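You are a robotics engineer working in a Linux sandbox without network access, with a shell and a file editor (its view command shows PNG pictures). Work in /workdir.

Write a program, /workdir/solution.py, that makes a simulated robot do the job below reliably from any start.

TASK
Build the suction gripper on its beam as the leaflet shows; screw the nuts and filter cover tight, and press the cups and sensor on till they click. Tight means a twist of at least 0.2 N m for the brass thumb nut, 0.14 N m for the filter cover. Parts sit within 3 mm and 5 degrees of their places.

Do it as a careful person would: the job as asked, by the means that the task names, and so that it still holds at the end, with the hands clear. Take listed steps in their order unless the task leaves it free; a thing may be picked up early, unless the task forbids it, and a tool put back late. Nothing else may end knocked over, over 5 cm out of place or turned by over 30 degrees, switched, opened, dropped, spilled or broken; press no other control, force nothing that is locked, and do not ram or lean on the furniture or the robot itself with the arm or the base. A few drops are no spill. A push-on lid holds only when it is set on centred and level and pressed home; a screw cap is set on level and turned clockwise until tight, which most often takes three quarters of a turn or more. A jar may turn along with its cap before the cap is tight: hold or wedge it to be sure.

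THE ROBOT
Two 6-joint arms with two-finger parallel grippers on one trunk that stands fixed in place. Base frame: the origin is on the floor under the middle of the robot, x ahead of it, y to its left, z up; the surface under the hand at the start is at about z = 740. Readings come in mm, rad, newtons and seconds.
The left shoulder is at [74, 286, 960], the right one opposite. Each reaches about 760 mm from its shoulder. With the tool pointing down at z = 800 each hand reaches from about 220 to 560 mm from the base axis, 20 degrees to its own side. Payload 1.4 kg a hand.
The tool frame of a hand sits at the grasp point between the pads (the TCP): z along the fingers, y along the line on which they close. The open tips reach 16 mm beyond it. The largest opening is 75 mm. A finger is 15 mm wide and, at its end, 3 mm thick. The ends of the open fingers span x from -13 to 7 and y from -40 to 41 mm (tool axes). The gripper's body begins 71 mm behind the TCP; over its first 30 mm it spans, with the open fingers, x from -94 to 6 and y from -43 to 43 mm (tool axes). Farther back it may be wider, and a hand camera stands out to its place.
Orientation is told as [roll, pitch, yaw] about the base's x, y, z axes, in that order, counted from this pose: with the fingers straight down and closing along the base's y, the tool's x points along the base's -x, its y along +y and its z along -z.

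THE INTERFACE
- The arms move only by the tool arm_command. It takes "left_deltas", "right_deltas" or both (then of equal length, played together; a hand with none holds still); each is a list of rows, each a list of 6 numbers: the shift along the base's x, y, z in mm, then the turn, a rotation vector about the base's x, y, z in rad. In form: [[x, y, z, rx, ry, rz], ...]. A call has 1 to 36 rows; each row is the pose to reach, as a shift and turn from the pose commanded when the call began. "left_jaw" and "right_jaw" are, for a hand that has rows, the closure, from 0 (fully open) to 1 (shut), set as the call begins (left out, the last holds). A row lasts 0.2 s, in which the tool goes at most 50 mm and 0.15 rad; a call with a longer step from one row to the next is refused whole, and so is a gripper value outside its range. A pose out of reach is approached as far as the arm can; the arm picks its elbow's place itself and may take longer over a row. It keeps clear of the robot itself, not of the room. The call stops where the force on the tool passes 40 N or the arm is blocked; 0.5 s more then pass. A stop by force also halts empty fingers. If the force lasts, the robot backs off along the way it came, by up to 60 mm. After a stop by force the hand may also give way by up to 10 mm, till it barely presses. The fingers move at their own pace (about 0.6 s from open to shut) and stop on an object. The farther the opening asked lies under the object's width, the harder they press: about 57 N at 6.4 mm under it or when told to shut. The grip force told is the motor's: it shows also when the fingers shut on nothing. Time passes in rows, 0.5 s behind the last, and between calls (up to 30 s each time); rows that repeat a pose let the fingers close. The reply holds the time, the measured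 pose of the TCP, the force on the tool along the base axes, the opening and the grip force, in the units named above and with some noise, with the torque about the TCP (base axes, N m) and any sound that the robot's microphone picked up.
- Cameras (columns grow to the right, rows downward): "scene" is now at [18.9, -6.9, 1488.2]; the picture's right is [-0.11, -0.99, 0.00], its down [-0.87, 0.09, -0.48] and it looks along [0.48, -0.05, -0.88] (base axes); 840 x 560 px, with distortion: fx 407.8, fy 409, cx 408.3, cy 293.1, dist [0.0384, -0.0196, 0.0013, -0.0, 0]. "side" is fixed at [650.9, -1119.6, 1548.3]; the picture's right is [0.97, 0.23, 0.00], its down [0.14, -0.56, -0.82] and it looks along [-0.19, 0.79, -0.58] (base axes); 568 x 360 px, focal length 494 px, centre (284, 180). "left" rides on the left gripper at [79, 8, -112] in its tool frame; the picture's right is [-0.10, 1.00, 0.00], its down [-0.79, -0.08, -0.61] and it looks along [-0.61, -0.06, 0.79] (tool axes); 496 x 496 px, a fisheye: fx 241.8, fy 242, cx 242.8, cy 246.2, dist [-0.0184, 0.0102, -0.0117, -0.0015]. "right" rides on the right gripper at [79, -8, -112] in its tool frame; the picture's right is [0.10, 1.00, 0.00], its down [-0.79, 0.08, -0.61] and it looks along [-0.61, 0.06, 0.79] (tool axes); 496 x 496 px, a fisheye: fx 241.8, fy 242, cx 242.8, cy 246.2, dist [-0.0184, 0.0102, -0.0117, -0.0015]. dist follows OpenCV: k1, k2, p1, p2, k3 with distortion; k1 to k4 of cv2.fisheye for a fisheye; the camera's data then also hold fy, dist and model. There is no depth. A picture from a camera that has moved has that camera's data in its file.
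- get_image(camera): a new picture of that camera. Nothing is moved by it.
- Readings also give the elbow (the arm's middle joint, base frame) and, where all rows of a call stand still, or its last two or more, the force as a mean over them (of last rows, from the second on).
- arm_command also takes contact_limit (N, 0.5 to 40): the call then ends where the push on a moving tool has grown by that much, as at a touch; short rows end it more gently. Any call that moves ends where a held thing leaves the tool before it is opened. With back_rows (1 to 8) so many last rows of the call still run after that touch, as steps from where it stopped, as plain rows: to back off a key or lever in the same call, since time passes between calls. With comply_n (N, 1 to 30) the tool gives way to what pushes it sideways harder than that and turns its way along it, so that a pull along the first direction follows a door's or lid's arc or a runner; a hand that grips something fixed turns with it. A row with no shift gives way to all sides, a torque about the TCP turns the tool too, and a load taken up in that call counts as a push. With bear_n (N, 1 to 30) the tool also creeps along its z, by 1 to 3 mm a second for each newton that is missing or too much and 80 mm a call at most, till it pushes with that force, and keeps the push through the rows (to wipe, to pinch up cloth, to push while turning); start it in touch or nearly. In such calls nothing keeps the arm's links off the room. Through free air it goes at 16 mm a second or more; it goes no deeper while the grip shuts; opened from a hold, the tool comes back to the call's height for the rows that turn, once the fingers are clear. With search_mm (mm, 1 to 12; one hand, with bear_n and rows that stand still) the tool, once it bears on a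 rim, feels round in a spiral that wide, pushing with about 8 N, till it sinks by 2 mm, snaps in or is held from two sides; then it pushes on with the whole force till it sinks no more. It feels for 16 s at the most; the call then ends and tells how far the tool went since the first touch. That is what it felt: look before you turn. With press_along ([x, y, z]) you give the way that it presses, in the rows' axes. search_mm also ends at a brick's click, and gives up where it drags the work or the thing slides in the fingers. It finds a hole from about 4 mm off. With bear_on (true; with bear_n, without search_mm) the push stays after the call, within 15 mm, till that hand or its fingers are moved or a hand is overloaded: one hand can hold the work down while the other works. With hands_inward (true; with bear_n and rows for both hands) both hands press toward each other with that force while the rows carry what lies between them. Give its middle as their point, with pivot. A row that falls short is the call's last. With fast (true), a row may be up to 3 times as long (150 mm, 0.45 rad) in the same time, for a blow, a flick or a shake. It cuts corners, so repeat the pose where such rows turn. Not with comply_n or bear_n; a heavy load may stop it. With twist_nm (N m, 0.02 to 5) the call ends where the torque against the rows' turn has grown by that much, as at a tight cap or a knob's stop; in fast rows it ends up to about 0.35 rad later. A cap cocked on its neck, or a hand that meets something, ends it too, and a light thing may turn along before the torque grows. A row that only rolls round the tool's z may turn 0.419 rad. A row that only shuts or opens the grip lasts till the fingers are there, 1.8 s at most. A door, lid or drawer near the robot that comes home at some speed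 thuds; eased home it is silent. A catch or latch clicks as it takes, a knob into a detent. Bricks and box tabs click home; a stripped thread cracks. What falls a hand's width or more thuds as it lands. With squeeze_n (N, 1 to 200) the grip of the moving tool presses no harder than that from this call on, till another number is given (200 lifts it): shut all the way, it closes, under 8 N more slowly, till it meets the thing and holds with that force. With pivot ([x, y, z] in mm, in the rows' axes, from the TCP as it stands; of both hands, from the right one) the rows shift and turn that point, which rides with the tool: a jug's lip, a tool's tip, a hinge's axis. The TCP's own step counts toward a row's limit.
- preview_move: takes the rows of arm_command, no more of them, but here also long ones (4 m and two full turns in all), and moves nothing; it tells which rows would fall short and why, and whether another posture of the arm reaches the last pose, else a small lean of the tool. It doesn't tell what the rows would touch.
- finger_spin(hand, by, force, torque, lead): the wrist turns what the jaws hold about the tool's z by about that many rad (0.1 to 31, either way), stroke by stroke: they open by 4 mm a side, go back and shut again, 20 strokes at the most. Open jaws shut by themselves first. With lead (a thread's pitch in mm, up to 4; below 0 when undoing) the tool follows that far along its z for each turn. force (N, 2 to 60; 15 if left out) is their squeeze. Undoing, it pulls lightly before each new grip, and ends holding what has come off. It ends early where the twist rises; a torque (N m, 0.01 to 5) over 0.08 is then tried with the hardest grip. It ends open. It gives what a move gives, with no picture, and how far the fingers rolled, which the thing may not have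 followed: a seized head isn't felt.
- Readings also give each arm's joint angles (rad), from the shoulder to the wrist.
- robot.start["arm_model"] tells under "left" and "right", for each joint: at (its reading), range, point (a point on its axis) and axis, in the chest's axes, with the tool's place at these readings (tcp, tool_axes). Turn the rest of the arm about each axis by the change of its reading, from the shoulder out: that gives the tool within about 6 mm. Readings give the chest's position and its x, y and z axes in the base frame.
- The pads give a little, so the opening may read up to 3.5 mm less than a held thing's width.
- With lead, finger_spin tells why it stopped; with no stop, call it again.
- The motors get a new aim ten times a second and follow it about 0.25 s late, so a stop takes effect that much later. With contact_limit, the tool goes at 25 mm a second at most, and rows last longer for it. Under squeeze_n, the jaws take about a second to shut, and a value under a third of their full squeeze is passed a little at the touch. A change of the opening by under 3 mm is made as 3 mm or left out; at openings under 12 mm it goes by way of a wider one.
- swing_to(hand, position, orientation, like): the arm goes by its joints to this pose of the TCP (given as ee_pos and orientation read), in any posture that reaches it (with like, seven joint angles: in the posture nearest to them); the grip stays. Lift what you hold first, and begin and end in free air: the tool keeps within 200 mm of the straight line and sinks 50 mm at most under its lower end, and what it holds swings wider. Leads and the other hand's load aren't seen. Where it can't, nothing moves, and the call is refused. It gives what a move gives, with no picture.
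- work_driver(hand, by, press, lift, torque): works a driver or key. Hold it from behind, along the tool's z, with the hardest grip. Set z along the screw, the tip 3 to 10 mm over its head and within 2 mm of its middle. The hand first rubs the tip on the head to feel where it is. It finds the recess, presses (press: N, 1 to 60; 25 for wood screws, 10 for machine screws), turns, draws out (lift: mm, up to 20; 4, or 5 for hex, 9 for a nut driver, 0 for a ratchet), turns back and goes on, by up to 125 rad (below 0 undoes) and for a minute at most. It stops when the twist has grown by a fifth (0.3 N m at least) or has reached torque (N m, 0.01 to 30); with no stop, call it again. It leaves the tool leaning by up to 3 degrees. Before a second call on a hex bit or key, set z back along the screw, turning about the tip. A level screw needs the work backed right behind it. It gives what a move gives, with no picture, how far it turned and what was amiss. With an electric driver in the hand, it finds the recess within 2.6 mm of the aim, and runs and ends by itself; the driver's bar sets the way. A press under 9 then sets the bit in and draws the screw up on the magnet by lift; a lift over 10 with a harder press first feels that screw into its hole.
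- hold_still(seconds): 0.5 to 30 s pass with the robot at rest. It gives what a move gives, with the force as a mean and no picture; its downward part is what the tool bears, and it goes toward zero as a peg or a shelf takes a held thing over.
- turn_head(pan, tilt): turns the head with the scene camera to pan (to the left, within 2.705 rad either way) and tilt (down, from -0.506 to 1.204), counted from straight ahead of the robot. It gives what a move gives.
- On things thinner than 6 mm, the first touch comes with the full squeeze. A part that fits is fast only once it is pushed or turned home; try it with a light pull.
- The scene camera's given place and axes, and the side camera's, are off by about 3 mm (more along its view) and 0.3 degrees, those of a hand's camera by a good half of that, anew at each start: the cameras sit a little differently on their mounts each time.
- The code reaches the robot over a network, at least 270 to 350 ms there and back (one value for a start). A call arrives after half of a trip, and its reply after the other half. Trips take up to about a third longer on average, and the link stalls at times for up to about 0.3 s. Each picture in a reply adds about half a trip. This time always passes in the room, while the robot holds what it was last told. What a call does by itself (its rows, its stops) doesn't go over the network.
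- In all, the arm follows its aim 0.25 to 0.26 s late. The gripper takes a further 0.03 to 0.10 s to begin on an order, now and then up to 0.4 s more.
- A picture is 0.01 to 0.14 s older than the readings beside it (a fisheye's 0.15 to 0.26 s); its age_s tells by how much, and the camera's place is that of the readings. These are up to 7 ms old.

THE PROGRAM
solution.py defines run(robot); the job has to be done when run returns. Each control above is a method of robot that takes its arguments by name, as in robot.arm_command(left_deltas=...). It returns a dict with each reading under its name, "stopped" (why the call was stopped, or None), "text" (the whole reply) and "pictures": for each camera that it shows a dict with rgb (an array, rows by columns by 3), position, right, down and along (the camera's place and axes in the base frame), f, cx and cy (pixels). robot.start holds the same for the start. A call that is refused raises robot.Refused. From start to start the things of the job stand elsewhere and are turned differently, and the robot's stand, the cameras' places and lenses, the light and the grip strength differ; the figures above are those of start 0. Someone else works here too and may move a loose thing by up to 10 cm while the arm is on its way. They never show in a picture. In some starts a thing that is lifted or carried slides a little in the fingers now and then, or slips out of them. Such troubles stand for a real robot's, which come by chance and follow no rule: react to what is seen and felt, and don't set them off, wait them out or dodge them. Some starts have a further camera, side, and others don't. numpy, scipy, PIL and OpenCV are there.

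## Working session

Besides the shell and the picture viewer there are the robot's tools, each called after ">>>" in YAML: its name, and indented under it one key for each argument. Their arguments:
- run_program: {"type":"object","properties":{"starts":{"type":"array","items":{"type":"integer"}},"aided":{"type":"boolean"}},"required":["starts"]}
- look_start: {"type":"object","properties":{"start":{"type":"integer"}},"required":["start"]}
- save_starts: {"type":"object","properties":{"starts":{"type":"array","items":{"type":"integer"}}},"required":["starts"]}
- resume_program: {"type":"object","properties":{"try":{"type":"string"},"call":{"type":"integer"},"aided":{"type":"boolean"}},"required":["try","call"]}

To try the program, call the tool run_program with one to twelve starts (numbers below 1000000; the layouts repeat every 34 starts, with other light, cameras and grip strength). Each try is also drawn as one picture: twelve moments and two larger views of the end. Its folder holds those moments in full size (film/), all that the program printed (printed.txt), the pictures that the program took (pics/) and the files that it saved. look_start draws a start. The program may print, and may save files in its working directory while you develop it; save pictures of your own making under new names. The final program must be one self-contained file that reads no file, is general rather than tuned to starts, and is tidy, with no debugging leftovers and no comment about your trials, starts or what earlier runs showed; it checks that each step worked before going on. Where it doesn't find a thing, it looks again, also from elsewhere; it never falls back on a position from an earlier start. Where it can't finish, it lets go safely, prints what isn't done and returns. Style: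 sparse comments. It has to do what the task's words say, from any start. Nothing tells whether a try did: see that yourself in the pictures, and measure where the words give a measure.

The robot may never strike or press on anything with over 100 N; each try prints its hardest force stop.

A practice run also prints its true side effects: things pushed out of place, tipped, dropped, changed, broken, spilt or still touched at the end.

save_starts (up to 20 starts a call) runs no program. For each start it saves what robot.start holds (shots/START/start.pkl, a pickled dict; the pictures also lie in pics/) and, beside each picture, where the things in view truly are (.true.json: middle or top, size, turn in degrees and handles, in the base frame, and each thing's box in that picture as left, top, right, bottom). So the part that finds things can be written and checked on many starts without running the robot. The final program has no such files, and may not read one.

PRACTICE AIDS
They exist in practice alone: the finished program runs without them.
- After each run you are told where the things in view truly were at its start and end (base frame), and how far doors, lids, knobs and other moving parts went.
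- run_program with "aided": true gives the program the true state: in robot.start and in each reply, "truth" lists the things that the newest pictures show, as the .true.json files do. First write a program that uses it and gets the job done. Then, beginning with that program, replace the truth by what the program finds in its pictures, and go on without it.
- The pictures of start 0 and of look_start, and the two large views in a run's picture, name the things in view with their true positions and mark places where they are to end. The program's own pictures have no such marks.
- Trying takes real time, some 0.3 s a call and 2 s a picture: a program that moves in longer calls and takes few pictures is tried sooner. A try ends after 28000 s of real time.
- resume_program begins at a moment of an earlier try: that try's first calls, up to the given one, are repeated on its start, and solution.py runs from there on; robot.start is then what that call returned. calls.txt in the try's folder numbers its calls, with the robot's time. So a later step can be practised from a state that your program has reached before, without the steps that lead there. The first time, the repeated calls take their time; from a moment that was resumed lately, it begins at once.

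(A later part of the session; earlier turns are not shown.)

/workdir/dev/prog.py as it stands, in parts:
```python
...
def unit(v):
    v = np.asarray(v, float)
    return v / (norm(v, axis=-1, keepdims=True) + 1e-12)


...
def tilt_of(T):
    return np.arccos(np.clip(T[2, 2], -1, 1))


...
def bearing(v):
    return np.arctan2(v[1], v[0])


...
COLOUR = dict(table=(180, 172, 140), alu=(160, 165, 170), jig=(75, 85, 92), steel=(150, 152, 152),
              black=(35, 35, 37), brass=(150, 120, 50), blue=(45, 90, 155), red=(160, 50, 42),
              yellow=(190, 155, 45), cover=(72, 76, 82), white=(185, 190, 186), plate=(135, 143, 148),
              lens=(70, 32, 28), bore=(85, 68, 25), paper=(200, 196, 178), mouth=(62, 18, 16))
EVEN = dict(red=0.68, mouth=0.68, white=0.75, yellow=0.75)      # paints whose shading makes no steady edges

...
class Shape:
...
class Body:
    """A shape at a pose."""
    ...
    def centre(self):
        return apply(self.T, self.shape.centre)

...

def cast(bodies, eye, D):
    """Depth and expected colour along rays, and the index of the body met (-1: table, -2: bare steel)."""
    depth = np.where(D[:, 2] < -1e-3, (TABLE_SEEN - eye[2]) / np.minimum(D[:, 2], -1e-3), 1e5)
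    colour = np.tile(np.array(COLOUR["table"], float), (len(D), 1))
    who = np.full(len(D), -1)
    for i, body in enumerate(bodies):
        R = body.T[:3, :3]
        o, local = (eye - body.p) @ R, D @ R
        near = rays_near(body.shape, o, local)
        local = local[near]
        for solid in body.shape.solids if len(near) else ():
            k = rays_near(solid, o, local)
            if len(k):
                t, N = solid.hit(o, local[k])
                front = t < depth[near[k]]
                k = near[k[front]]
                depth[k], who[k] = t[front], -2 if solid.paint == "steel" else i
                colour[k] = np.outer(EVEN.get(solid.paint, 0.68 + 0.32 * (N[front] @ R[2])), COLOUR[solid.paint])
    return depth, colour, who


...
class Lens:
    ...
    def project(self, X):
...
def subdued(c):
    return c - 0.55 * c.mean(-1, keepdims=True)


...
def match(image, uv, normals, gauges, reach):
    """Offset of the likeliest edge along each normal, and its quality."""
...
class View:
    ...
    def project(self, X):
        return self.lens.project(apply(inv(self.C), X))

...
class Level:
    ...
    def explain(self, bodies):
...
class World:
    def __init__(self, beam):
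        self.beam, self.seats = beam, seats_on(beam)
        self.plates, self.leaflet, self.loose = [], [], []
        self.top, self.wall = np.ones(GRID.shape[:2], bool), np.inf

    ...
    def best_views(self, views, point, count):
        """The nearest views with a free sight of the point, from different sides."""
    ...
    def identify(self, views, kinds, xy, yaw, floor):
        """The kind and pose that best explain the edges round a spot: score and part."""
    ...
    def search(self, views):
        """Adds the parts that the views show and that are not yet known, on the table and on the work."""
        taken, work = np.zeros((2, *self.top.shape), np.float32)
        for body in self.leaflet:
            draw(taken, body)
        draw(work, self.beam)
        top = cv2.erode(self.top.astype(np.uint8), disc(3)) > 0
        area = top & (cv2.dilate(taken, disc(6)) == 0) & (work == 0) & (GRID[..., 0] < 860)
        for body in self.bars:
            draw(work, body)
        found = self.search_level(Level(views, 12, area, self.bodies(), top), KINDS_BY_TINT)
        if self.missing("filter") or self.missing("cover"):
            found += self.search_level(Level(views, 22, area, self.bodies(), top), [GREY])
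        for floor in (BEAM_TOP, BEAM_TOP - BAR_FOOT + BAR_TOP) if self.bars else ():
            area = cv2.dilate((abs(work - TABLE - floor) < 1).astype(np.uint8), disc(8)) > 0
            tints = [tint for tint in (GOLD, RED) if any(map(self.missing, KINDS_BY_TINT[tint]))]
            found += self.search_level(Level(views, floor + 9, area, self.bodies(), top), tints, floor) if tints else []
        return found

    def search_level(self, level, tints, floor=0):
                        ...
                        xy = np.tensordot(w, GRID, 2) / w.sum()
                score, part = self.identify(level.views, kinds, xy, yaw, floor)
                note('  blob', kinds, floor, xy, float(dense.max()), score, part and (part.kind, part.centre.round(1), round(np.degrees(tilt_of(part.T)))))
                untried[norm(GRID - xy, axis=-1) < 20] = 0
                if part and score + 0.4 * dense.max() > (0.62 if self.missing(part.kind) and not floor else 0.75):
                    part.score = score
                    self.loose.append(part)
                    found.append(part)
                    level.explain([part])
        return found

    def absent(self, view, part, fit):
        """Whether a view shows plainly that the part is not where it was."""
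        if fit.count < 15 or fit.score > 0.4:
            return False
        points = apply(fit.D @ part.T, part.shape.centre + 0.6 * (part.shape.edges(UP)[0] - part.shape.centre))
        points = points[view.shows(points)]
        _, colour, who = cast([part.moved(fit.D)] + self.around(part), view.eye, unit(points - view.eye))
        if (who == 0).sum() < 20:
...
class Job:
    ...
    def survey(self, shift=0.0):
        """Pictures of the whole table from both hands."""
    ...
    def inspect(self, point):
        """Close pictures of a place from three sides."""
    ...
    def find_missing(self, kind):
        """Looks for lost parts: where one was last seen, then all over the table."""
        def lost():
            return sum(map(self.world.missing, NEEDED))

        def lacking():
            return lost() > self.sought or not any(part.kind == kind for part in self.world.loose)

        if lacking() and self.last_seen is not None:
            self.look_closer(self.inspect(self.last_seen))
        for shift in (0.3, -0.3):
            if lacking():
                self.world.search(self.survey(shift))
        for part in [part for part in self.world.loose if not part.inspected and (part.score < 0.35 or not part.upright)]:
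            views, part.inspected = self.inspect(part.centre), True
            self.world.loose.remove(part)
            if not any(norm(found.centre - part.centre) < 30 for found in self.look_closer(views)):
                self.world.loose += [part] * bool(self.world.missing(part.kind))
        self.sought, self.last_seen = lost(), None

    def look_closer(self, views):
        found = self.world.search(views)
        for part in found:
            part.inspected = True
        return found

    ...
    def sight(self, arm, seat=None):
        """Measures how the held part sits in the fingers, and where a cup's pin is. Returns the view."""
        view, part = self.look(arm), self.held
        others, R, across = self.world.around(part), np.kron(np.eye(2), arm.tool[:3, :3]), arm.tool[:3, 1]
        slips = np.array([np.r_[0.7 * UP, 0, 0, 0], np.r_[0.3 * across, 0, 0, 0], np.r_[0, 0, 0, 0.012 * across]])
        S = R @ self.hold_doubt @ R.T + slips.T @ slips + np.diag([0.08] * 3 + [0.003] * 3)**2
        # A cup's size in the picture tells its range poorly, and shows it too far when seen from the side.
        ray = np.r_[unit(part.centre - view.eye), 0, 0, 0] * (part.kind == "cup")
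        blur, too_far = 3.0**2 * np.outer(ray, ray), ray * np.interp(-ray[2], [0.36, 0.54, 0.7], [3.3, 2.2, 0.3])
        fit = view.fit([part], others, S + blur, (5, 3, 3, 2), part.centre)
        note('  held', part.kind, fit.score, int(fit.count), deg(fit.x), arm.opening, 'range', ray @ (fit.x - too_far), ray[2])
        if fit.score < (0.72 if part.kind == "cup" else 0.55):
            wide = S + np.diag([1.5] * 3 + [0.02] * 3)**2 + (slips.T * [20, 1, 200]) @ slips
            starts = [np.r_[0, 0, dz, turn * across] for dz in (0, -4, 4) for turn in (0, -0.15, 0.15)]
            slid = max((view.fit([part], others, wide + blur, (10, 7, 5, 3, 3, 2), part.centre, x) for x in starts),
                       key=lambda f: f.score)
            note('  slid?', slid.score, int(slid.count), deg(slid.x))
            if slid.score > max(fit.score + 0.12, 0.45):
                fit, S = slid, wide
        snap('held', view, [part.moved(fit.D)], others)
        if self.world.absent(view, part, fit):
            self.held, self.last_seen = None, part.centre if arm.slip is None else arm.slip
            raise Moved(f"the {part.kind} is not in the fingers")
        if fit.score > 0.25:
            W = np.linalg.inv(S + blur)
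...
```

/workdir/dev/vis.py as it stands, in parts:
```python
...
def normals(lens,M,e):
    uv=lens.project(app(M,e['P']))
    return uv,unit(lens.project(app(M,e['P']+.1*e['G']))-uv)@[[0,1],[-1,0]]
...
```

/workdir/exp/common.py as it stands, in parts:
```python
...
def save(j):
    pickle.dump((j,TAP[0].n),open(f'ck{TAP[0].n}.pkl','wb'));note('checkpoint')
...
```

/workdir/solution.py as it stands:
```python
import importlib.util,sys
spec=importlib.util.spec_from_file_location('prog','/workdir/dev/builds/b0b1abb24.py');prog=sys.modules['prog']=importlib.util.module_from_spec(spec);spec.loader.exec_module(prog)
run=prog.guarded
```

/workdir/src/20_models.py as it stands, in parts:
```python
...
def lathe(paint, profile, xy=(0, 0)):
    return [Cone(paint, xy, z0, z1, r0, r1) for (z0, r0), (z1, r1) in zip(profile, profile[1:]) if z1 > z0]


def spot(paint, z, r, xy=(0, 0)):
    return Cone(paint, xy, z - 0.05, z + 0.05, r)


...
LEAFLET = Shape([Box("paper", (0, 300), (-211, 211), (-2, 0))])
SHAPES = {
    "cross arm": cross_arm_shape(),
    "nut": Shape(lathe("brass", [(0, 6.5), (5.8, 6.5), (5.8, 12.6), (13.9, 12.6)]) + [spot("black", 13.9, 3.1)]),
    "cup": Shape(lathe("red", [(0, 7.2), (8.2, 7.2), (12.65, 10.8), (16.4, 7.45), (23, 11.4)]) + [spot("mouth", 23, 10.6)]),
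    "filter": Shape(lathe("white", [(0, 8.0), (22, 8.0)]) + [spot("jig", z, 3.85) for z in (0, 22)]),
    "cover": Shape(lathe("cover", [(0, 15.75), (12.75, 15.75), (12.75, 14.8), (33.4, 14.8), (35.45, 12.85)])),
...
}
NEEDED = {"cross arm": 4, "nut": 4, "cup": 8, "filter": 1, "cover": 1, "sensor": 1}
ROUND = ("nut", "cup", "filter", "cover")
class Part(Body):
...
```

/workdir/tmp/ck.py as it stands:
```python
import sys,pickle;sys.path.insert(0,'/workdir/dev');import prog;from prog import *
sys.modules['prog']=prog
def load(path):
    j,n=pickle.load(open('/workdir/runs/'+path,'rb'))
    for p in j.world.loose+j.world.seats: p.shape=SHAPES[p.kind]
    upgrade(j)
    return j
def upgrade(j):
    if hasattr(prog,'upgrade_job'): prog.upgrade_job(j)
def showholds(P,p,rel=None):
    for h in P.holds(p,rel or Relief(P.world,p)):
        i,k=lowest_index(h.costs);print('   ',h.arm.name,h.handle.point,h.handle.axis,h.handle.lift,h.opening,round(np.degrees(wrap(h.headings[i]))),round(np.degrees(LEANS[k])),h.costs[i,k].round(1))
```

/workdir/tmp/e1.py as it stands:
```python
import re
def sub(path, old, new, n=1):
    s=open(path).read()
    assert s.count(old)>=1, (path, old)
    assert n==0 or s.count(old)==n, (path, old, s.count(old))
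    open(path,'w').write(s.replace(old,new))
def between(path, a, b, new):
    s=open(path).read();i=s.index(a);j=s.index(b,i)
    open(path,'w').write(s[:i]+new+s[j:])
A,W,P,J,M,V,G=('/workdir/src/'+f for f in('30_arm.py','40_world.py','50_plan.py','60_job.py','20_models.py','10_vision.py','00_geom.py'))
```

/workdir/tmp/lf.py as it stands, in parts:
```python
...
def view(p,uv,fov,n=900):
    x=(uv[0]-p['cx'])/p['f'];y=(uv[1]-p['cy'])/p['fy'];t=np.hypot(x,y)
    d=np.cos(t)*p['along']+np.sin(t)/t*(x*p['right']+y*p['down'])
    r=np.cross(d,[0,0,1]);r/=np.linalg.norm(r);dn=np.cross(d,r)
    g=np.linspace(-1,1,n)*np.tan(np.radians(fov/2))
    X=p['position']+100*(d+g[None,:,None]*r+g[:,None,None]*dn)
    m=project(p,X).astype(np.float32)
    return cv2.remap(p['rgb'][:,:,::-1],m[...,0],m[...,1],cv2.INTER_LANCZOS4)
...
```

```bash
cd /workdir/tmp; cat > e7.py <<'EOF'
from e1 import *
sub(M,'''    "nut": Shape(lathe("brass", [(0, 6.5), (5.8, 6.5), (5.8, 12.6), (13.9, 12.6)]) + [spot("black", 13.9, 3.1)]),
    "cup": Shape(lathe("red", [(0, 7.2), (8.2, 7.2), (12.65, 10.8), (16.4, 7.45), (23, 11.4)]) + [spot("mouth", 23, 10.6)]),
''','''    "nut": Shape(lathe("brass", [(0, 6.5), (5.8, 6.5), (5.8, 12.6), (13.9, 12.6)]) + [spot("black", z, 3.1) for z in (0, 13.9)]),
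    "cup": Shape(BELLOWS + [spot("mouth", 0, 3.2)]),
''')
sub(M,'''SHAPES = {''','''BELLOWS = lathe("red", [(0, 7.2), (8.2, 7.2), (12.65, 10.8), (16.4, 7.45), (23, 11.4)])
SHAPES = {''')
sub(M,'''NEEDED = {''','''IN_HAND = {**SHAPES, "cup": Shape(BELLOWS + [spot("mouth", 23, 10.6)])}    # the fingers shade a cup's mouth
NEEDED = {''')
sub(J,'''        fit = view.fit([part], others, S + blur, (5, 3, 3, 2), part.centre)
''','''        seen = [Body(IN_HAND[part.kind], part.T)]
        fit = view.fit(seen, others, S + blur, (5, 3, 3, 2), part.centre)
''')
sub(J,'''            slid = max((view.fit([part], others, wide + blur, (10, 7, 5, 3, 3, 2), part.centre, x) for x in starts),
                       key=lambda f: f.score)
''','''            slid = max((view.fit(seen, others, wide + blur, (10, 7, 5, 3, 3, 2), part.centre, x) for x in starts),
                       key=lambda f: f.score)
''')
EOF
python3 e7.py; cd ..; python3 build.py; cd tmp
(python3 w2.py q 038_start{0,1,2,4,7,8} > w2a.txt 2>&1 &) ; python3 w2.py q 038_start{10,11,12,13,20,27} > w2b.txt 2>&1; sleep 20; cat w2a.txt w2b.txt
```

```text
038_start0 14 {} 19 14 s [('sensor', [304.0, -416.0], 90, np.float64(0.62))]
038_start1 14 {} 19 7 s [('sensor', [472.0, -273.0], 90, np.float64(0.74)), ('cup', [369.0, -161.0], 83, 0.73)]
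038_start2 14 {} 19 10 s [('sensor', [511.0, -40.0], 90, np.float64(0.8)), ('nut', [645.0, 370.0], 96, 0.54)]
038_start4 14 {'filter': 1} 18 11 s [('sensor', [323.0, -325.0], 90, np.float64(0.45))]
    WRONG white filter element [536.0, -279.0, 748.0] 90 cup [ 466. -228.  752.] 0
038_start7 14 {} 19 12 s [('sensor', [442.0, -76.0], 90, np.float64(0.67))]
038_start8 14 {} 19 11 s [('cross arm', [656.0, 437.0], 0, np.float64(0.4)), ('sensor', [700.0, -206.0], 90, np.float64(0.63))]
038_start10 14 {} 19 6 s [('sensor', [286.0, -321.0], 90, np.float64(0.81))]
038_start11 14 {} 19 7 s [('sensor', [566.0, -368.0], 90, np.float64(0.77)), ('cover', [490.0, -234.0], 90, 0.54)]
038_start12 14 {} 19 12 s [('sensor', [291.0, -242.0], 90, np.float64(0.72))]
038_start13 14 {} 19 8 s [('sensor', [531.0, -176.0], 90, np.float64(0.68))]
038_start20 14 {} 19 7 s [('sensor', [437.0, -357.0], 90, np.float64(0.77)), ('nut', [579.0, 403.0], 47, 0.45)]
038_start27 14 {} 19 7 s [('sensor', [588.0, -119.0], 90, np.float64(0.55)), ('cup', [294.0, -269.0], 84, 0.65)]
```

```bash
cd /workdir/tmp; python3 w2.py v 038_start4 2>&1 | cut -c1-220; grep blob ../runs/038_start4/log.txt | head -30 | grep -i "cover" | cut -c1-200
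```

```text
   blob ['cross arm'] 0 [477.5 -70. ] 0.89 0.74 ('cross arm', array([474.9, -70.6, 763.3]), 0)
   blob ['cross arm'] 0 [372.5 277.5] 0.89 0.76 ('cross arm', array([372.4, 276.6, 763.4]), 0)
   blob ['cross arm'] 0 [335.  95.] 0.89 0.67 ('cross arm', array([334.4,  94.4, 763.4]), 0)
   blob ['cross arm'] 0 [415.  387.5] 0.89 0.71 ('cross arm', array([414.9, 385.8, 763.4]), 0)
   blob ['nut', 'sensor'] 0 [407.79 -20.32] 0.89 0.74 ('nut', array([408.3, -21. , 747. ]), 0)
   blob ['nut', 'sensor'] 0 [430.32 258.55] 0.89 0.86 ('nut', array([430.6, 259.1, 747. ]), 0)
   blob ['nut', 'sensor'] 0 [ 322.53 -320.83] 0.89 0.45 ('sensor', array([ 323.5, -325.5,  749. ]), 90)
   blob ['nut', 'sensor'] 0 [443.1  327.84] 0.88 0.86 ('nut', array([443.5, 327.8, 747. ]), 0)
   blob ['nut', 'sensor'] 0 [547.55 409.43] 0.88 0.74 ('nut', array([547.8, 410. , 747. ]), 0)
   blob ['cup'] 0 [389.78  44.82] 0.89 0.92 ('cup', array([389.8,  44.8, 751.5]), 0)
   blob ['cup'] 0 [323.26 -30.  ] 0.89 0.88 ('cup', array([323.3, -30.4, 751.5]), 0)
   blob ['cup'] 0 [ 466.98 -227.1 ] 0.89 0.93 ('cup', array([ 466.1, -227.8,  751.5]), 0)
   blob ['cup'] 0 [ 654.53 -166.31] 0.89 0.88 ('cup', array([ 650.1, -166.3,  751.5]), 0)
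   blob ['cup'] 0 [ 389.88 -389.85] 0.88 0.9 ('cup', array([ 388.4, -387. ,  751.5]), 0)
   blob ['cup'] 0 [ 301.03 -265.  ] 0.88 0.94 ('cup', array([ 300.7, -263.4,  751.5]), 0)
   blob ['cup'] 0 [ 442.96 -282.79] 0.88 0.94 ('cup', array([ 442.2, -283.5,  751.5]), 0)
   blob ['cup'] 0 [470.  122.5] 0.88 0.94 ('cup', array([468.8, 121.5, 751.5]), 0)
   blob ['cover', 'filter'] 0 [ 536.91 -274.75] 0.88 0.17 ('filter', array([ 536.4, -275.1,  748. ]), 85)
   blob ['cover', 'filter'] 0 [ 724.01 -228.33] 0.88 0.27 ('cover', array([ 715.6, -230.3,  757.7]), 0)
   blob ['cover', 'filter'] 0 [ 698.25 -227.26] 0.75 0.79 ('cover', array([ 709.6, -227.1,  757.7]), 0)
   blob ['cover', 'filter'] 0 [787.6  -77.11] 0.7 0.08 ('filter', array([787.9, -77.9, 751. ]), 0)
   blob ['cover', 'filter'] 0 [786.55 -33.45] 0.47 0.11 ('cover', array([778.8, -31.7, 754.2]), 89)
   blob ['cover', 'filter'] 0 [395.83 371.91] 0.46 0.06 ('filter', array([396.5, 370.7, 751. ]), 0)
   blob ['cover', 'filter'] 0 [ 532.06 -276.59] 0.82 0.15 ('filter', array([ 533.2, -274.5,  747.2]), 87)
   blob ['cover', 'filter'] 0 [ 757.37 -446.56] 0.5 0.02 ('filter', array([ 756.7, -446.9,  751. ]), 0)
   blob ['cover', 'filter'] 0 [ 754.84 -105.78] 0.45 0.08 ('filter', array([ 755.6, -102.8,  751.1]), 0)
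038_start4 14 {'filter': 1} 18 12 s [('sensor', [323.0, -325.0], 90, np.float64(0.45))]
    WRONG white filter element [536.0, -279.0, 748.0] 90 cup [ 466. -228.  752.] 0
  30   63.5   blob ['cover', 'filter'] [ 536.77 -274.91] 0.88 0.38 ('filter', array([ 537.7, -274.6,  748.2]), 90)
  30   63.5   blob ['cover', 'filter'] [ 724.01 -228.33] 0.88 0.27 ('cover', array([ 715.6, -230.3,  757.7]), 0)
  30   63.5   blob ['cover', 'filter'] [ 698.25 -227.26] 0.75 0.79 ('cover', array([ 709.6, -227.1,  757.7]), 0)
```

```bash
cd /workdir/tmp; cat ck.py; cat > w3.py <<'EOF'
from ck import *
import glob,json
from PIL import Image
run='038_start4'
f=min(glob.glob(f'/workdir/runs/{run}/ck/*.pkl'),key=lambda f:int(f.split('/')[-1][:-4]));n=int(f.split('/')[-1][:-4])
j=load(f[len('/workdir/runs/'):]);w=j.world;V=[]
for g in sorted(glob.glob(f'/workdir/runs/{run}/v/*survey.pkl')):
    if int(g.split('/')[-1][:4])<=n:
        v=pickle.load(open(g,'rb'))[0];v.image=v.image.astype(np.float32)
        if v.score: V.append(v)
w.loose=[p for p in w.loose if p.kind!='filter']
pt=np.array([536,-279,748.])
vs=w.best_views(V,pt,4)
ims=[]
for v in vs:
    u=v.project(pt).round().astype(int);print(norm(v.eye-pt))
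    im=v.image[max(u[1]-30,0):u[1]+30,max(u[0]-30,0):u[0]+30].clip(0,255).astype(np.uint8)
    ims.append(cv2.resize(im,(360,360),interpolation=cv2.INTER_CUBIC))
Image.fromarray(np.hstack(ims)).save('a.png')
EOF
python3 w3.py
```

```text
import sys,pickle;sys.path.insert(0,'/workdir/dev');import prog;from prog import *
sys.modules['prog']=prog
def load(path):
    j,n=pickle.load(open('/workdir/runs/'+path,'rb'))
    for p in j.world.loose+j.world.seats: p.shape=SHAPES[p.kind]
    upgrade(j)
    return j
def upgrade(j):
    if hasattr(prog,'upgrade_job'): prog.upgrade_job(j)
def showholds(P,p,rel=None):
    for h in P.holds(p,rel or Relief(P.world,p)):
        i,k=lowest_index(h.costs);print('   ',h.arm.name,h.handle.point,h.handle.axis,h.handle.lift,h.opening,round(np.degrees(wrap(h.headings[i]))),round(np.degrees(LEANS[k])),h.costs[i,k].round(1))
246.95591232900375
300.0045204642954
275.66418345717693
405.1164756991757
```

View /workdir/tmp/a.png

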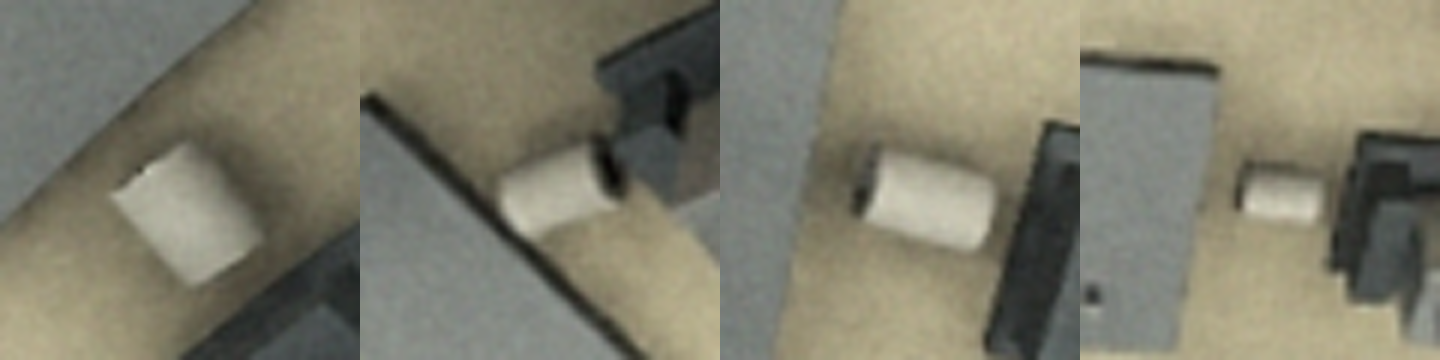

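```bash
cd /workdir/tmp; cat > v3.py <<'EOF'
from ck import *
import glob,re,random
items=[]
for f in sorted(glob.glob('/workdir/runs/03[78]_start*/log.txt')):
    d=f[:-7]
    for l in open(f):
        m=re.match(r' *(\d+) .* (refit|held|measure) (filter|sensor) ([\d.]+) (\d+)',l)
        if m and float(m[4])>.26 and int(m[5])>20: items.append((d,int(m[1]),m[2],m[3]))
data=[]
for d,n,tag,kind in items:
    try: v,Ts,shapes,others=pickle.load(open(f'{d}v/{n:04d}_{tag}.pkl','rb'))
    except Exception as e: continue
    v.image=v.image.astype(np.float32)
    data.append((tag+('' if Ts[0][2,2]>.95 else ' lying'),kind,v,Ts[0],others))
E0=dict(EVEN)
for kind,paint in (('filter','white'),('sensor','yellow')):
  for val in (None,.75,.85,.95,1.05):
    EVEN.clear();EVEN.update(E0);R={}
    if val: EVEN[paint]=val
    else: del EVEN[paint]
    for tag,k,v,T,others in data:
        if k!=kind: continue
        p=Part(kind,T);f=v.fit([p],others,[1.5,1.5,1.5,.02,.02,.02],(4,3,2,2),p.centre)
        R.setdefault(tag,[]).append((f.score,f.count,norm(f.x[:3])))
    for tag,v in sorted(R.items()): v=np.array(v);print(kind,val,tag,len(v),'score',np.percentile(v[:,0],[5,25,50]),'n',np.median(v[:,1]).round(),'shift',np.median(v[:,2]).round(2))
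EOF
python3 v3.py
```

```text
filter None held 4 score [0.43 0.44 0.46] n 68.0 shift 0.84
filter None measure 1 score [0.62 0.62 0.62] n 105.0 shift 0.17
filter None refit 13 score [0.37 0.44 0.63] n 108.0 shift 0.26
filter None refit lying 1 score [0.31 0.31 0.31] n 59.0 shift 0.18
filter 0.75 held 4 score [0.59 0.68 0.72] n 60.0 shift 0.8
filter 0.75 measure 1 score [0.82 0.82 0.82] n 96.0 shift 0.24
filter 0.75 refit 13 score [0.36 0.41 0.67] n 98.0 shift 0.28
filter 0.75 refit lying 1 score [0.19 0.19 0.19] n 60.0 shift 0.41
filter 0.85 held 4 score [0.52 0.61 0.65] n 60.0 shift 0.75
filter 0.85 measure 1 score [0.8 0.8 0.8] n 95.0 shift 0.29
filter 0.85 refit 13 score [0.42 0.46 0.6 ] n 98.0 shift 0.23
filter 0.85 refit lying 1 score [0.15 0.15 0.15] n 60.0 shift 0.11
filter 0.95 held 4 score [0.21 0.24 0.3 ] n 60.0 shift 0.6
filter 0.95 measure 1 score [0.6 0.6 0.6] n 95.0 shift 0.24
filter 0.95 refit 13 score [0.23 0.37 0.42] n 98.0 shift 0.33
filter 0.95 refit lying 1 score [0.38 0.38 0.38] n 60.0 shift 0.29
filter 1.05 held 4 score [0.2  0.2  0.22] n 60.0 shift 0.62
filter 1.05 measure 1 score [0.56 0.56 0.56] n 96.0 shift 0.25
filter 1.05 refit 13 score [0.19 0.32 0.4 ] n 98.0 shift 0.35
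filter 1.05 refit lying 1 score [0.38 0.38 0.38] n 60.0 shift 0.33
sensor None held 26 score [0.27 0.28 0.44] n 121.0 shift 0.23
sensor None held lying 3 score [0.73 0.75 0.77] n 94.0 shift 0.22
sensor None measure 1 score [0.62 0.62 0.62] n 156.0 shift 0.86
sensor None refit 16 score [0.34 0.43 0.5 ] n 156.0 shift 0.39
sensor None refit lying 19 score [0.53 0.65 0.75] n 127.0 shift 0.29
sensor 0.75 held 26 score [0.33 0.34 0.51] n 110.0 shift 0.26
sensor 0.75 held lying 3 score [0.85 0.85 0.85] n 83.0 shift 0.19
sensor 0.75 measure 1 score [0.8 0.8 0.8] n 142.0 shift 0.91
sensor 0.75 refit 16 score [0.38 0.48 0.65] n 142.0 shift 0.39
sensor 0.75 refit lying 19 score [0.48 0.65 0.75] n 114.0 shift 0.26
sensor 0.85 held 26 score [0.31 0.32 0.48] n 110.0 shift 0.25
sensor 0.85 held lying 3 score [0.8  0.81 0.82] n 83.0 shift 0.18
sensor 0.85 measure 1 score [0.75 0.75 0.75] n 142.0 shift 0.92
sensor 0.85 refit 16 score [0.38 0.46 0.6 ] n 142.0 shift 0.38
sensor 0.85 refit lying 19 score [0.43 0.6  0.69] n 114.0 shift 0.28
sensor 0.95 held 26 score [0.28 0.29 0.45] n 110.0 shift 0.25
sensor 0.95 held lying 3 score [0.71 0.73 0.76] n 83.0 shift 0.18
sensor 0.95 measure 1 score [0.67 0.67 0.67] n 142.0 shift 0.89
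sensor 0.95 refit 16 score [0.34 0.43 0.54] n 142.0 shift 0.38
sensor 0.95 refit lying 19 score [0.37 0.55 0.63] n 114.0 shift 0.27
sensor 1.05 held 26 score [0.25 0.26 0.39] n 110.0 shift 0.25
sensor 1.05 held lying 3 score [0.63 0.65 0.67] n 83.0 shift 0.17
sensor 1.05 measure 1 score [0.61 0.61 0.61] n 142.0 shift 0.86
sensor 1.05 refit 16 score [0.3  0.39 0.48] n 142.0 shift 0.4
sensor 1.05 refit lying 19 score [0.31 0.49 0.58] n 114.0 shift 0.28
```

```bash
cd /workdir/tmp; cat > v4.py <<'EOF'
exec(open('v3.py').read().split('E0=dict')[0])
run='038_start4'
f=min(glob.glob(f'/workdir/runs/{run}/ck/*.pkl'),key=lambda f:int(f.split('/')[-1][:-4]));n=int(f.split('/')[-1][:-4])
j=load(f[len('/workdir/runs/'):]);w=j.world;V=[]
for g in sorted(glob.glob(f'/workdir/runs/{run}/v/*survey.pkl')):
    if int(g.split('/')[-1][:4])<=n:
        v=pickle.load(open(g,'rb'))[0];v.image=v.image.astype(np.float32)
        if v.score: V.append(v)
w.loose=[p for p in w.loose if p.kind!='filter']
E0=dict(EVEN);g0=prog.gauge
def mk(k):
  def gauge(a,b):
    sat_a, sat_b = (np.ptp(c, axis=1) / c.max(1) for c in (a, b))
    pale, step = unit(np.where((sat_a > sat_b)[:, None], b, a)), b - a
    hue = step - pale * (step * pale).sum(1, keepdims=True)
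    strong = (np.maximum(sat_a, sat_b) > 0.5) & (norm(hue, axis=1) > 8)
    alike = (norm(hue,axis=1)>20)&(np.minimum(a[:,1],b[:,1])>125)
    d = unit(np.where(strong[:, None], hue + 0.08 * step, np.where(alike[:,None],hue,subdued(subdued(step)))))
    return d / np.maximum((d * step).sum(1, keepdims=True)*np.where(alike&~strong,k,1)[:,None], 1)
  return gauge
for name,g in (('old',g0),('hue1',mk(1)),('hue.6',mk(.6))):
  prog.gauge=g
  for val in (None,.75,.85):
    EVEN.clear();EVEN.update(E0);R={}
    if val: EVEN['white']=val
    else: del EVEN['white']
    for tag,k,v,T,others in data:
        if k!='filter': continue
        p=Part(k,T);f=v.fit([p],others,[1.5,1.5,1.5,.02,.02,.02],(4,3,2,2),p.centre)
        R.setdefault(tag,[]).append((f.score,f.count,norm(f.x[:3])))
    s,p=w.identify(V,['cover','filter'],np.array([536.9,-274.75]),0,0)
    print(name,val,{tag:np.percentile(np.array(v)[:,0],[10,50]).round(2).tolist() for tag,v in sorted(R.items())},round(s,2),p.kind,p.centre.round(1),np.degrees([tilt_of(p.T),bearing(p.T[:3,2])]).round())
EOF
python3 v4.py
```

```text
old None {'held': [0.43, 0.46], 'measure': [0.62, 0.62], 'refit': [0.42, 0.63], 'refit lying': [0.31, 0.31]} 0.38 filter [ 537.7 -274.5  748.2] [ 90. -94.]
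old 0.75 {'held': [0.61, 0.72], 'measure': [0.82, 0.82], 'refit': [0.39, 0.67], 'refit lying': [0.19, 0.19]} 0.16 filter [ 536.3 -275.1  748.1] [ 96. -96.]
old 0.85 {'held': [0.54, 0.65], 'measure': [0.8, 0.8], 'refit': [0.45, 0.6], 'refit lying': [0.15, 0.15]} 0.14 filter [ 537.1 -275.4  747.5] [ 93. -90.]
hue1 None {'held': [0.39, 0.48], 'measure': [0.69, 0.69], 'refit': [0.46, 0.55], 'refit lying': [0.24, 0.24]} 0.2 filter [ 537.6 -274.5  748.2] [90. 86.]
hue1 0.75 {'held': [0.48, 0.64], 'measure': [0.74, 0.74], 'refit': [0.47, 0.55], 'refit lying': [0.19, 0.19]} 0.16 filter [ 538.1 -275.2  748. ] [86. 88.]
hue1 0.85 {'held': [0.45, 0.61], 'measure': [0.75, 0.75], 'refit': [0.47, 0.55], 'refit lying': [0.19, 0.19]} 0.17 filter [ 538.1 -275.2  748. ] [ 94. -92.]
hue.6 None {'held': [0.48, 0.53], 'measure': [0.74, 0.74], 'refit': [0.58, 0.67], 'refit lying': [0.39, 0.39]} 0.3 filter [ 537.9 -274.6  748.2] [90. 85.]
hue.6 0.75 {'held': [0.58, 0.69], 'measure': [0.81, 0.81], 'refit': [0.61, 0.69], 'refit lying': [0.34, 0.34]} 0.29 filter [ 538.1 -275.3  748.1] [ 94. -94.]
hue.6 0.85 {'held': [0.56, 0.66], 'measure': [0.81, 0.81], 'refit': [0.61, 0.69], 'refit lying': [0.34, 0.34]} 0.29 filter [ 538.1 -275.3  748.2] [86. 86.]
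```

```bash
cd /workdir/tmp; cat > e8.py <<'EOF'
from e1 import *
sub(V,'''                colour[k] = np.outer(EVEN.get(solid.paint, 0.68 + 0.32 * (N[front] @ R[2])), COLOUR[solid.paint])
''','''                colour[k] = np.outer(shading(solid.paint, N[front], R[2]), COLOUR[solid.paint])
''')
sub(V,'''def cast(bodies''','''def shading(paint, normals, up):
    """Brightness of a paint; some show no steady edges between their faces, and a lying filter has dark ends."""
    if paint == "white" and abs(up[2]) < 0.7:
        return 1.0 - 0.5 * abs(normals[:, 2])
    return EVEN.get(paint, 0.68 + 0.32 * (normals @ up))


def cast(bodies''')
sub(V,'''EVEN = dict(red=0.68, mouth=0.68, white=0.75, yellow=0.75)      # paints whose shading makes no steady edges''','''EVEN = dict(red=0.68, mouth=0.68, white=0.8, yellow=0.75)''')
EOF
python3 e8.py; cd ..; python3 build.py; cd tmp; sed -i "s/for name,g in ((.*/for name,g in (('old',g0),):/; s/for val in (None,.75,.85)/for val in (.75,.8)/" v4.py; python3 v4.py
```

```text
old 0.75 {'held': [0.61, 0.72], 'measure': [0.82, 0.82], 'refit': [0.39, 0.67], 'refit lying': [0.47, 0.47]} 0.55 filter [ 538.4 -274.7  747.7] [91. 82.]
old 0.8 {'held': [0.6, 0.7], 'measure': [0.83, 0.83], 'refit': [0.41, 0.66], 'refit lying': [0.47, 0.47]} 0.55 filter [ 538.4 -274.7  747.7] [91. 82.]
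```

```bash
cd /workdir/tmp; cat > e9.py <<'EOF'
from e1 import *
sub(W,'''        self.plates, self.leaflet, self.loose = [], [], []
''','''        self.plates, self.leaflet, self.loose, self.blobs = [], [], [], []
''')
sub(W,'''        taken, work = np.zeros((2, *self.top.shape), np.float32)
''','''        (taken, work), self.blobs = np.zeros((2, *self.top.shape), np.float32), []
''')
sub(W,'''                    level.explain([part])
        return found
''','''                    level.explain([part])
                else:
                    self.blobs.append((score + 0.4 * dense.max(), kinds, xy))
        return found

    def suspects(self):
        """Spots of the right colour for a missing part at which the last search made out nothing."""
        blobs = sorted(self.blobs, key=lambda blob: -blob[0])
        return [xy for merit, kinds, xy in blobs if merit > 0.33 and any(map(self.missing, kinds))]
''')
sub(J,'''                self.world.search(self.survey(shift))
''','''                self.world.search(self.survey(shift))
            for spot in self.world.suspects()[:2]:
                if lacking():
                    self.look_closer(self.inspect(spot))
''')
EOF
python3 e9.py; cd ..; python3 build.py; grep -n "def upgrade_job" -A16 dev/hook.py; cat tmp/p4.py
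```

```text
61:def upgrade_job(j):
62-    j.__dict__.setdefault('attempt',None)
63-    for a in j.arms: a.__dict__.setdefault('failures',[])
64-    for p in j.world.loose+j.world.seats: p.__dict__.setdefault('inspected',False);p.__dict__.setdefault('score',1.0)
65-def my_start():
66-    b=os.path.basename(os.getcwd());return int(b.split('start')[1].split('_')[0]) if 'start' in b else int(os.environ.get('START',0))
from ck import *
import glob
def simulate(w,arms,show):
    n=0;t0=time.time()
    for kind in NEEDED:
        while any(not s.filled for s in w.seats if s.kind==kind):
            t=time.time();P=Planner(w,arms);m=P.next_move(kind);n+=1
            if m.part is None or n>60: print('STUCK',kind,[p.centre.round() for p in w.loose if p.kind==kind]);return
            extra='';line=describe(m)
            if isinstance(m,Drag):
                m.part.T=shifted(m.part.T,m.shift);m.arm.failures.append((m.point,m.heading,m.lean))
            elif m.seat:
                m.seat.filled=True;w.loose.remove(m.part)
                try:
                    if kind in('nut','cover'): a,l,h0,h1=Planner(w,arms).sweep(m.seat,HANDLES[kind][0].width+13);extra=f'sweep {a.name} {np.degrees([l,h0,h1]).round()}'
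                    if kind in('cup','sensor'): a,h,l=Planner(w,arms).stance(m.seat.p+UP*22,m.seat);extra=f'press {a.name} {np.degrees([h,l]).round()}'
                except Trouble as e: extra='TROUBLE '+str(e)
            else:
                D=grasp_pose(np.r_[m.spot,750],m.end_heading,m.end_lean)@inv(grasp_pose(m.hold.point,m.heading,m.lean));T=D@m.part.T
                R=T[:3,:3]
                if R[2,2]>.9: R=rz(yaw_of(T))
                else: ax=np.cross(R[:,2],UP);R=expm(-unit(ax)*np.arcsin(R[2,2]))@R
                new=w.resting(m.part.kind,R,apply(T,m.part.shape.centre)[:2]);w.loose[w.loose.index(m.part)]=new
            if m.cost>show or 'TROUBLE' in extra or isinstance(m,Drag): print(line,extra,f'{time.time()-t:.1f}s')
    print('moves',n,'time',round(time.time()-t0))
if __name__=='__main__':
  for run in sys.argv[2:]:
    f=min(glob.glob(f'/workdir/runs/{run}/ck/*.pkl'),key=lambda f:int(f.split('/')[-1][:-4]))
    j=load(f[len('/workdir/runs/'):]);w=j.world;print('=====',run,w.beam.p[:2].round(),{k:w.missing(k) for k in NEEDED if w.missing(k)})
    simulate(w,j.arms,float(sys.argv[1]))
```

```bash
cd /workdir; sed -i "s/    j.__dict__.setdefault('attempt',None)/    j.__dict__.setdefault('attempt',None);j.world.__dict__.setdefault('blobs',[])/" dev/hook.py; python3 build.py; cd tmp; (timeout 500 python3 p4.py 8 038_start{1,2,8} > p4a.txt 2>&1 &); timeout 500 python3 p4.py 8 038_start{13,10,4} > p4b.txt 2>&1; sleep 15; cut -c1-200 p4a.txt p4b.txt
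```

```text
===== 038_start1 [594.  32.] {}
 12.5 cup       at [655.  23.] tilt 0 left h((0, 0, 13), None, 5.5) o39 pick(-22,40) -> [382.5  52.5] (-45,40)  1.8s
 12.5 cup       at [ 369. -161.] tilt 83 right h((0, 0, 13), None, 0) o39 pick(14,45) -> [ 400. -285.] (30,-25)  7.3s
 19.5 cup       at [ 724. -207.] tilt 180 right h((0, 0, 13), None, 0) o39 pick(7,50) -> [ 440.  -337.5] (45,-25)  5.8s
 12.8 cup       at [ 439. -338.] tilt 90 right h((0, 0, 13), None, 0) o39 pick(45,55) -> [ 440.  -337.5] (30,-20)  6.7s
  8.9 sensor    at [ 471. -273.] tilt 90 right h((0, 0, 20), 1, 0) o50 pick(-50,-20) -> [475.  182.5] (15,55)  6.9s
moves 26 time 41
===== 038_start2 [597. -28.] {}
 25.6 cup       at [658. -38.] tilt 0 right DRAG [ 0.  0. 17.] [ 30.  35. -90.] by [ 21. -21.]  2.4s
 12.2 nut       at [759. 214.] tilt 0 left DRAG [ 0.  0. 12.] [  0.  50. -90.] by [-83.  34.]  2.6s
  9.8 sensor    at [511. -40.] tilt 90 right h((0, 0, 20), 1, 0) o50 pick(22,50) -> [377.5 -22.5] (120,-25)  6.8s
 12.8 nut       at [640. 368.] tilt 83 left h((0, 0, 13), None, 0) o42 pick(20,30) -> [390. 285.] (0,25)  7.0s
  9.4 nut       at [384. 285.] tilt 90 left h((0, 0, 13), None, 0) o42 pick(0,-20) -> [417.5  85. ] (-30,55)  9.6s
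moves 29 time 49
===== 038_start8 [591.  33.] {'cup': 2}
 12.5 cross arm at [672. 139.] tilt 0 left h((0, -56.15, 35), None, 0) o27 pick(-7,40) -> [422.5 160. ] (-15,40)  1.2s
Traceback (most recent call last):
  File "/workdir/tmp/p4.py", line 30, in <module>
    simulate(w,j.arms,float(sys.argv[1]))
    ~~~~~~~~^^^^^^^^^^^^^^^^^^^^^^^^^^^^^
  File "/workdir/tmp/p4.py", line 7, in simulate
    t=time.time();P=Planner(w,arms);m=P.next_move(kind);n+=1
                                      ~~~~~~~~~~~^^^^^^
  File "/workdir/dev/prog.py", line 1777, in next_move
    costs = np.minimum([[move.cost for move in row] for row in direct], relayed + 1.5)
ValueError: operands could not be broadcast together with shapes (0,) (0,2) 
===== 038_start13 [601.  31.] {}
 17.0 cross arm at [661. 107.] tilt 0 left h((0, -56.15, 35), None, 0) o27 pick(-15,35) -> [527.5 432.5] (90,35)  1.3s
 11.1 sensor    at [ 531. -176.] tilt 90 right h((0, 0, 20), 1, 0) o50 pick(1,20) -> [ 385.  -262.5] (0,20)  3.8s
  8.4 sensor    at [ 380. -262.] tilt 90 right h((0, 0, 20), 1, 0) o50 pick(-0,-20) -> [482.5 192.5] (15,55)  6.3s
moves 25 time 25
===== 038_start10 [445. -21.] {}
 23.8 cup       at [540. -27.] tilt 180 left h((0, 0, 13), None, 0) o39 pick(-52,25) -> [327.5 145. ] (-30,25)  12.0s
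 10.8 cup       at [327. 145.] tilt 90 left h((0, 0, 13), None, 0) o39 pick(-4,20) -> [330.  247.5] (-15,20)  9.0s
  8.7 cup       at [ 219. -189.] tilt 77 right h((0, 0, 13), None, 5.5) o39 pick(4,-20) -> [285.  55.] (60,50)  4.1s
  9.3 sensor    at [ 286. -321.] tilt 90 right h((0, 0, 20), 1, 0) o50 pick(71,-30) -> [242.5  20. ] (90,50)  6.9s
moves 26 time 60
===== 038_start4 [546. -18.] {}
  9.6 filter    at [ 538. -275.] tilt 90 right h((0, 0, 16), None, 0) o32 pick(-94,-20) -> [432.5  65. ] (45,55)  8.9s
 10.9 sensor    at [ 324. -326.] tilt 90 right h((0, 0, 20), 1, 0) o50 pick(22,20) -> [387.5  37.5] (45,20)  3.7s
  8.9 sensor    at [391.  41.] tilt 90 right h((0, 0, 20), 1, 0) o50 pick(45,55) -> [365.   -7.5] (120,-25)  13.1s
moves 24 time 41
```

```bash
cd /workdir; cat dev/x/full.py; sed -n 1,30p dev/mock.py | cut -c1-200; (START=2 timeout 280 python3 dev/mock.py 2 > tmp/m2.txt 2>&1 &); START=11 timeout 280 python3 dev/mock.py 11 > tmp/m11.txt 2>&1; tail -n 12 tmp/m2.txt tmp/m11.txt | cut -c1-200
```

```text
T0=time.time();_ck=checkpoint
def checkpoint(job,shaken):
    _ck(job,shaken)
    if time.time()-T0>85*60: note('END by time');raise Trouble('time')
"""Offline stand-in: perfect tracking up to a dead band, drawn pictures, no contact."""
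import sys,os,json,glob,pickle;sys.path.insert(0,'/workdir/dev')
import prog;from prog import *
NAMES={'blue cross arm':'cross arm','white filter element':'filter','brass thumb nut':'nut','red suction cup':'cup'}
def truth(s):
    T={}
    for f in glob.glob(f'/workdir/shots/{s}/pics/*.true.json'):
        for t in json.load(open(f))['things']: T[(t['name'],tuple(t['centre']))]=t
    return list(T.values())
class Mock:
    class Refused(Exception): pass
    def __init__(s,n):
        s.start=pickle.load(open(f'/workdir/shots/{n}/start.pkl','rb'));s.start['truth']=truth(n);s.t=0
        s.q={h:np.delete(s.start[h+'_joint angles'],2) for h in SIDE};s.aim={h:forward(h,s.q[h]) for h in SIDE};s.open={h:75 for h in SIDE}
        s.bodies=[Body(BEAM,pose(None,[*pickle.load(open('/workdir/tmp/beams.pkl','rb'))[n][:2,3],740]))]+[Body(SHAPES[NAMES[t['name']]],pose(rz(rad(t['yaw'])),[*t['centre'][:2],t['foot_top_z'][0]])) 
        if os.path.exists(f'/workdir/tmp/world{n}.pkl'):
            w=pickle.load(open(f'/workdir/tmp/world{n}.pkl','rb'));s.bodies=[w.beam]+w.plates+[Body(LEAFLET,b.T) for b in w.leaflet]+w.loose;s.loose=w.loose
        s.held=None;s.turns=0
        s.seat={h:Arm(s,h).seat_camera(View(s.start['pictures'][h]))[1] for h in SIDE}
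    def reply(s):
        r=dict(t=s.t,stopped=None,text='')
        for h in SIDE: r.update({h+'_joint angles':np.insert(s.q[h],2,0).round(3).tolist(),h+'_opening':s.open[h],h+'_contact_force':[0,0,0],h+'_torque':[0,0,0],h+'_grip_force':0})
        return r
    def arm_command(s,**kw):
        for h in SIDE:
            if h+'_deltas' not in kw: continue
            last=s.aim[h];assert 1<=len(kw[h+'_deltas'])<=36
            for row in kw[h+'_deltas']:
                T=twist(np.array(row),s.aim[h][:3,3])@s.aim[h];g=gap(last,T);last=T;k=3 if kw.get('fast') else 1
                if norm(g[:3])>50*k or norm(g[3:])>.15*k: raise s.Refused('step')
==> tmp/m2.txt <==

==> tmp/m11.txt <==
    self.find_missing(kind)
    ~~~~~~~~~~~~~~~~~^^^^^^
  File "/workdir/dev/prog.py", line 2031, in find_missing
    views, part.inspected = self.inspect(part.centre), True
                            ~~~~~~~~~~~~^^^^^^^^^^^^^
  File "/workdir/dev/prog.py", line 1999, in inspect
    tables = [(rate(arm, relief, point, HEADINGS, 75) + 0.5 * (arm is not self.active), arm) for arm in self.arms]
               ~~~~^^^^^^^^^^^^^^^^^^^^^^^^^^^^^^^^^^
  File "/workdir/dev/prog.py", line 1539, in rate
    room[slack > 0.12] = relief.clearance(T[slack > 0.12], hand_cloud(arm.name, *map(round, gaps)))
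                                                                                 ~~~^^^^^^^^^^^^^
TypeError: 'int' object is not iterable
```

```bash
cd /workdir; sed -i 's/rate(arm, relief, point, HEADINGS, 75)/rate(arm, relief, point, HEADINGS, [75])/' src/60_job.py; grep -n "rate(" src/*.py | cut -c1-170; python3 build.py; python3 -m pyflakes dev/prog.py 2>&1 | head; sed -n 30,80p dev/mock.py | cut -c1-260; ls tmp/world*.pkl
```

```text
src/10_vision.py:158:    for i, body in enumerate(bodies):
src/30_arm.py:278:        commands = [self.bearing_down([q], point, force * (k + 1) / len(commands))[0] for k, q in enumerate(commands)]
src/30_arm.py:344:    def calibrate(self, view, marks, others):
src/50_plan.py:106:def rate(arm, relief, point, headings, gaps, reach=GRIP, fine=False, roll=0.0):
src/50_plan.py:170:                costs = rate(arm, relief, point, headings, (handle.width + spare, handle.width - 2)) + extra
src/50_plan.py:186:            costs = sum(rate(arm, self.relief, point, headings + swing, [handle.width + 12], fine=True) for swing in (-0.22, 0.22))
src/50_plan.py:261:                    for n, spot in enumerate(spots):
src/50_plan.py:264:                            tables[key] = rate(hold.arm, relief, np.r_[spot, TABLE + height], headings, [hold.opening])
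src/50_plan.py:306:        starts = [(rate(arm, self.relief, point, HEADINGS, [0], NAIL, roll=roll) + abs(roll), arm, point, roll)
src/50_plan.py:327:                tables = [np.maximum(table, rate(arm, relief, point + way * length, HEADINGS, [0], NAIL, roll=roll))
src/50_plan.py:386:        tables = [rate(arm, relief, point, HEADINGS, [0], TIP, True) + 6 * np.maximum(rad(30) - LEANS, 0) for arm in self.arms]
src/50_plan.py:396:            costs = rate(arm, relief, point, HEADINGS, [opening]) + 3.0 * (LEANS < 0)
src/60_job.py:113:        view.score = arm.calibrate(view, marks, self.world.bodies(*marks) + [self.held] * bool(self.held))
src/60_job.py:169:        tables = [(rate(arm, relief, point, HEADINGS, [75]) + 0.5 * (arm is not self.active), arm) for arm in self.arms]
src/60_job.py:173:            costs = rate(arm, relief, point, HEADINGS, [75])
python3.13: No module named pyflakes
                if norm(g[:3])>50*k or norm(g[3:])>.15*k: raise s.Refused('step')
                band,sag=Arm.friction(type('A',(),dict(name=h,sag_trim=0)),s.q[h]);c=inverse(h,T)-sag
                s.q[h]=s.q[h]+(np.clip(s.q[h],c-band*1.55,c+band*1.55)-s.q[h])*PULSE_GAIN if k==3 else np.clip(s.q[h],c-band,c+band);s.t+=.2
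            s.aim[h]=last
            T=forward(h,s.q[h]+FLEX*gravity(h,s.q[h]));extra={}
            if s.held and s.held[0]==h: s.held[1].T=T@s.held[2]
            if h+'_jaw' in kw:
                o=75*(1-kw[h+'_jaw']);s.open[h]=o
                for p in s.loose:
                    for hd in HANDLES[p.kind]:
                        if norm(apply(p.T,hd.point)-apply(T,GRIP))<7 and o<hd.width and s.open[h]==o:
                            s.open[h]=max(hd.width-1,o)
                            if not s.held and 'twist_nm' not in kw and p.p[2]<765: s.held=(h,p,inv(T)@p.T)
                            if 'twist_nm' in kw:
                                home=796 if p.kind=='nut' else 788.5;p.T=raised(p.T,-min(1.5,p.p[2]-home))
                                if p.p[2]<home+.1: extra['stopped']='torque'
                if s.open[h]==o and s.held and o>21:
                    p=s.held[1];s.held=None
                    if p.p[2]<765:
                        R=p.T[:3,:3];k=abs(R[2]).argmax();ax=np.cross(R[:,k]*np.sign(R[2,k]),UP);R=expm(unit(ax)*np.arcsin(norm(ax)))@R;p.T=World(s.bodies[0]).resting(p.kind,R,p.centre[:2]).T
                    else: p.T=pose(rz(yaw_of(p.T)),(*p.p[:2],740+{'cross arm':34.6,'nut':62,'cup':73.6,'filter':54.8,'cover':54,'sensor':44}[p.kind]))
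            if s.open[h]<1: extra['heard']='snap'
            extra[h+'_torque']=[0,0,.7]
        s.t+=.8;return {**s.reply(),**extra}
    def hold_still(s,seconds): return s.reply()
    def get_image(s,camera):
        p=dict(s.start['pictures'][camera])
        if camera in SIDE:
            C=forward(camera,s.q[camera]+FLEX*gravity(camera,s.q[camera]))@s.seat[camera];L=Lens(p)
            g=np.stack(np.meshgrid(np.arange(496),np.arange(496)),-1).reshape(-1,2)
            if not hasattr(s,'D'): s.D=L.rays(g)
            D=s.D@C[:3,:3].T;d,c,w=cast(s.bodies,C[:3,3],D);X=C[:3,3]+D*d[:,None]-s.bodies[0].p;c[(w==-1)&((abs(X[:,1])>467)|(X[:,0]<-265)|(X[:,0]>345))]=(60,60,62)
            p['rgb']=cv2.GaussianBlur(c.reshape(496,496,3),(0,0),.7).astype(np.uint8)
        return dict(pictures={camera:p})
if __name__=='__main__':
    os.makedirs('/workdir/tmp/mock',exist_ok=True);os.chdir('/workdir/tmp/mock');run(Mock(int(sys.argv[1])))
tmp/world1.pkl
tmp/world11.pkl
tmp/world16.pkl
tmp/world2.pkl
tmp/world4.pkl
tmp/world7.pkl
```

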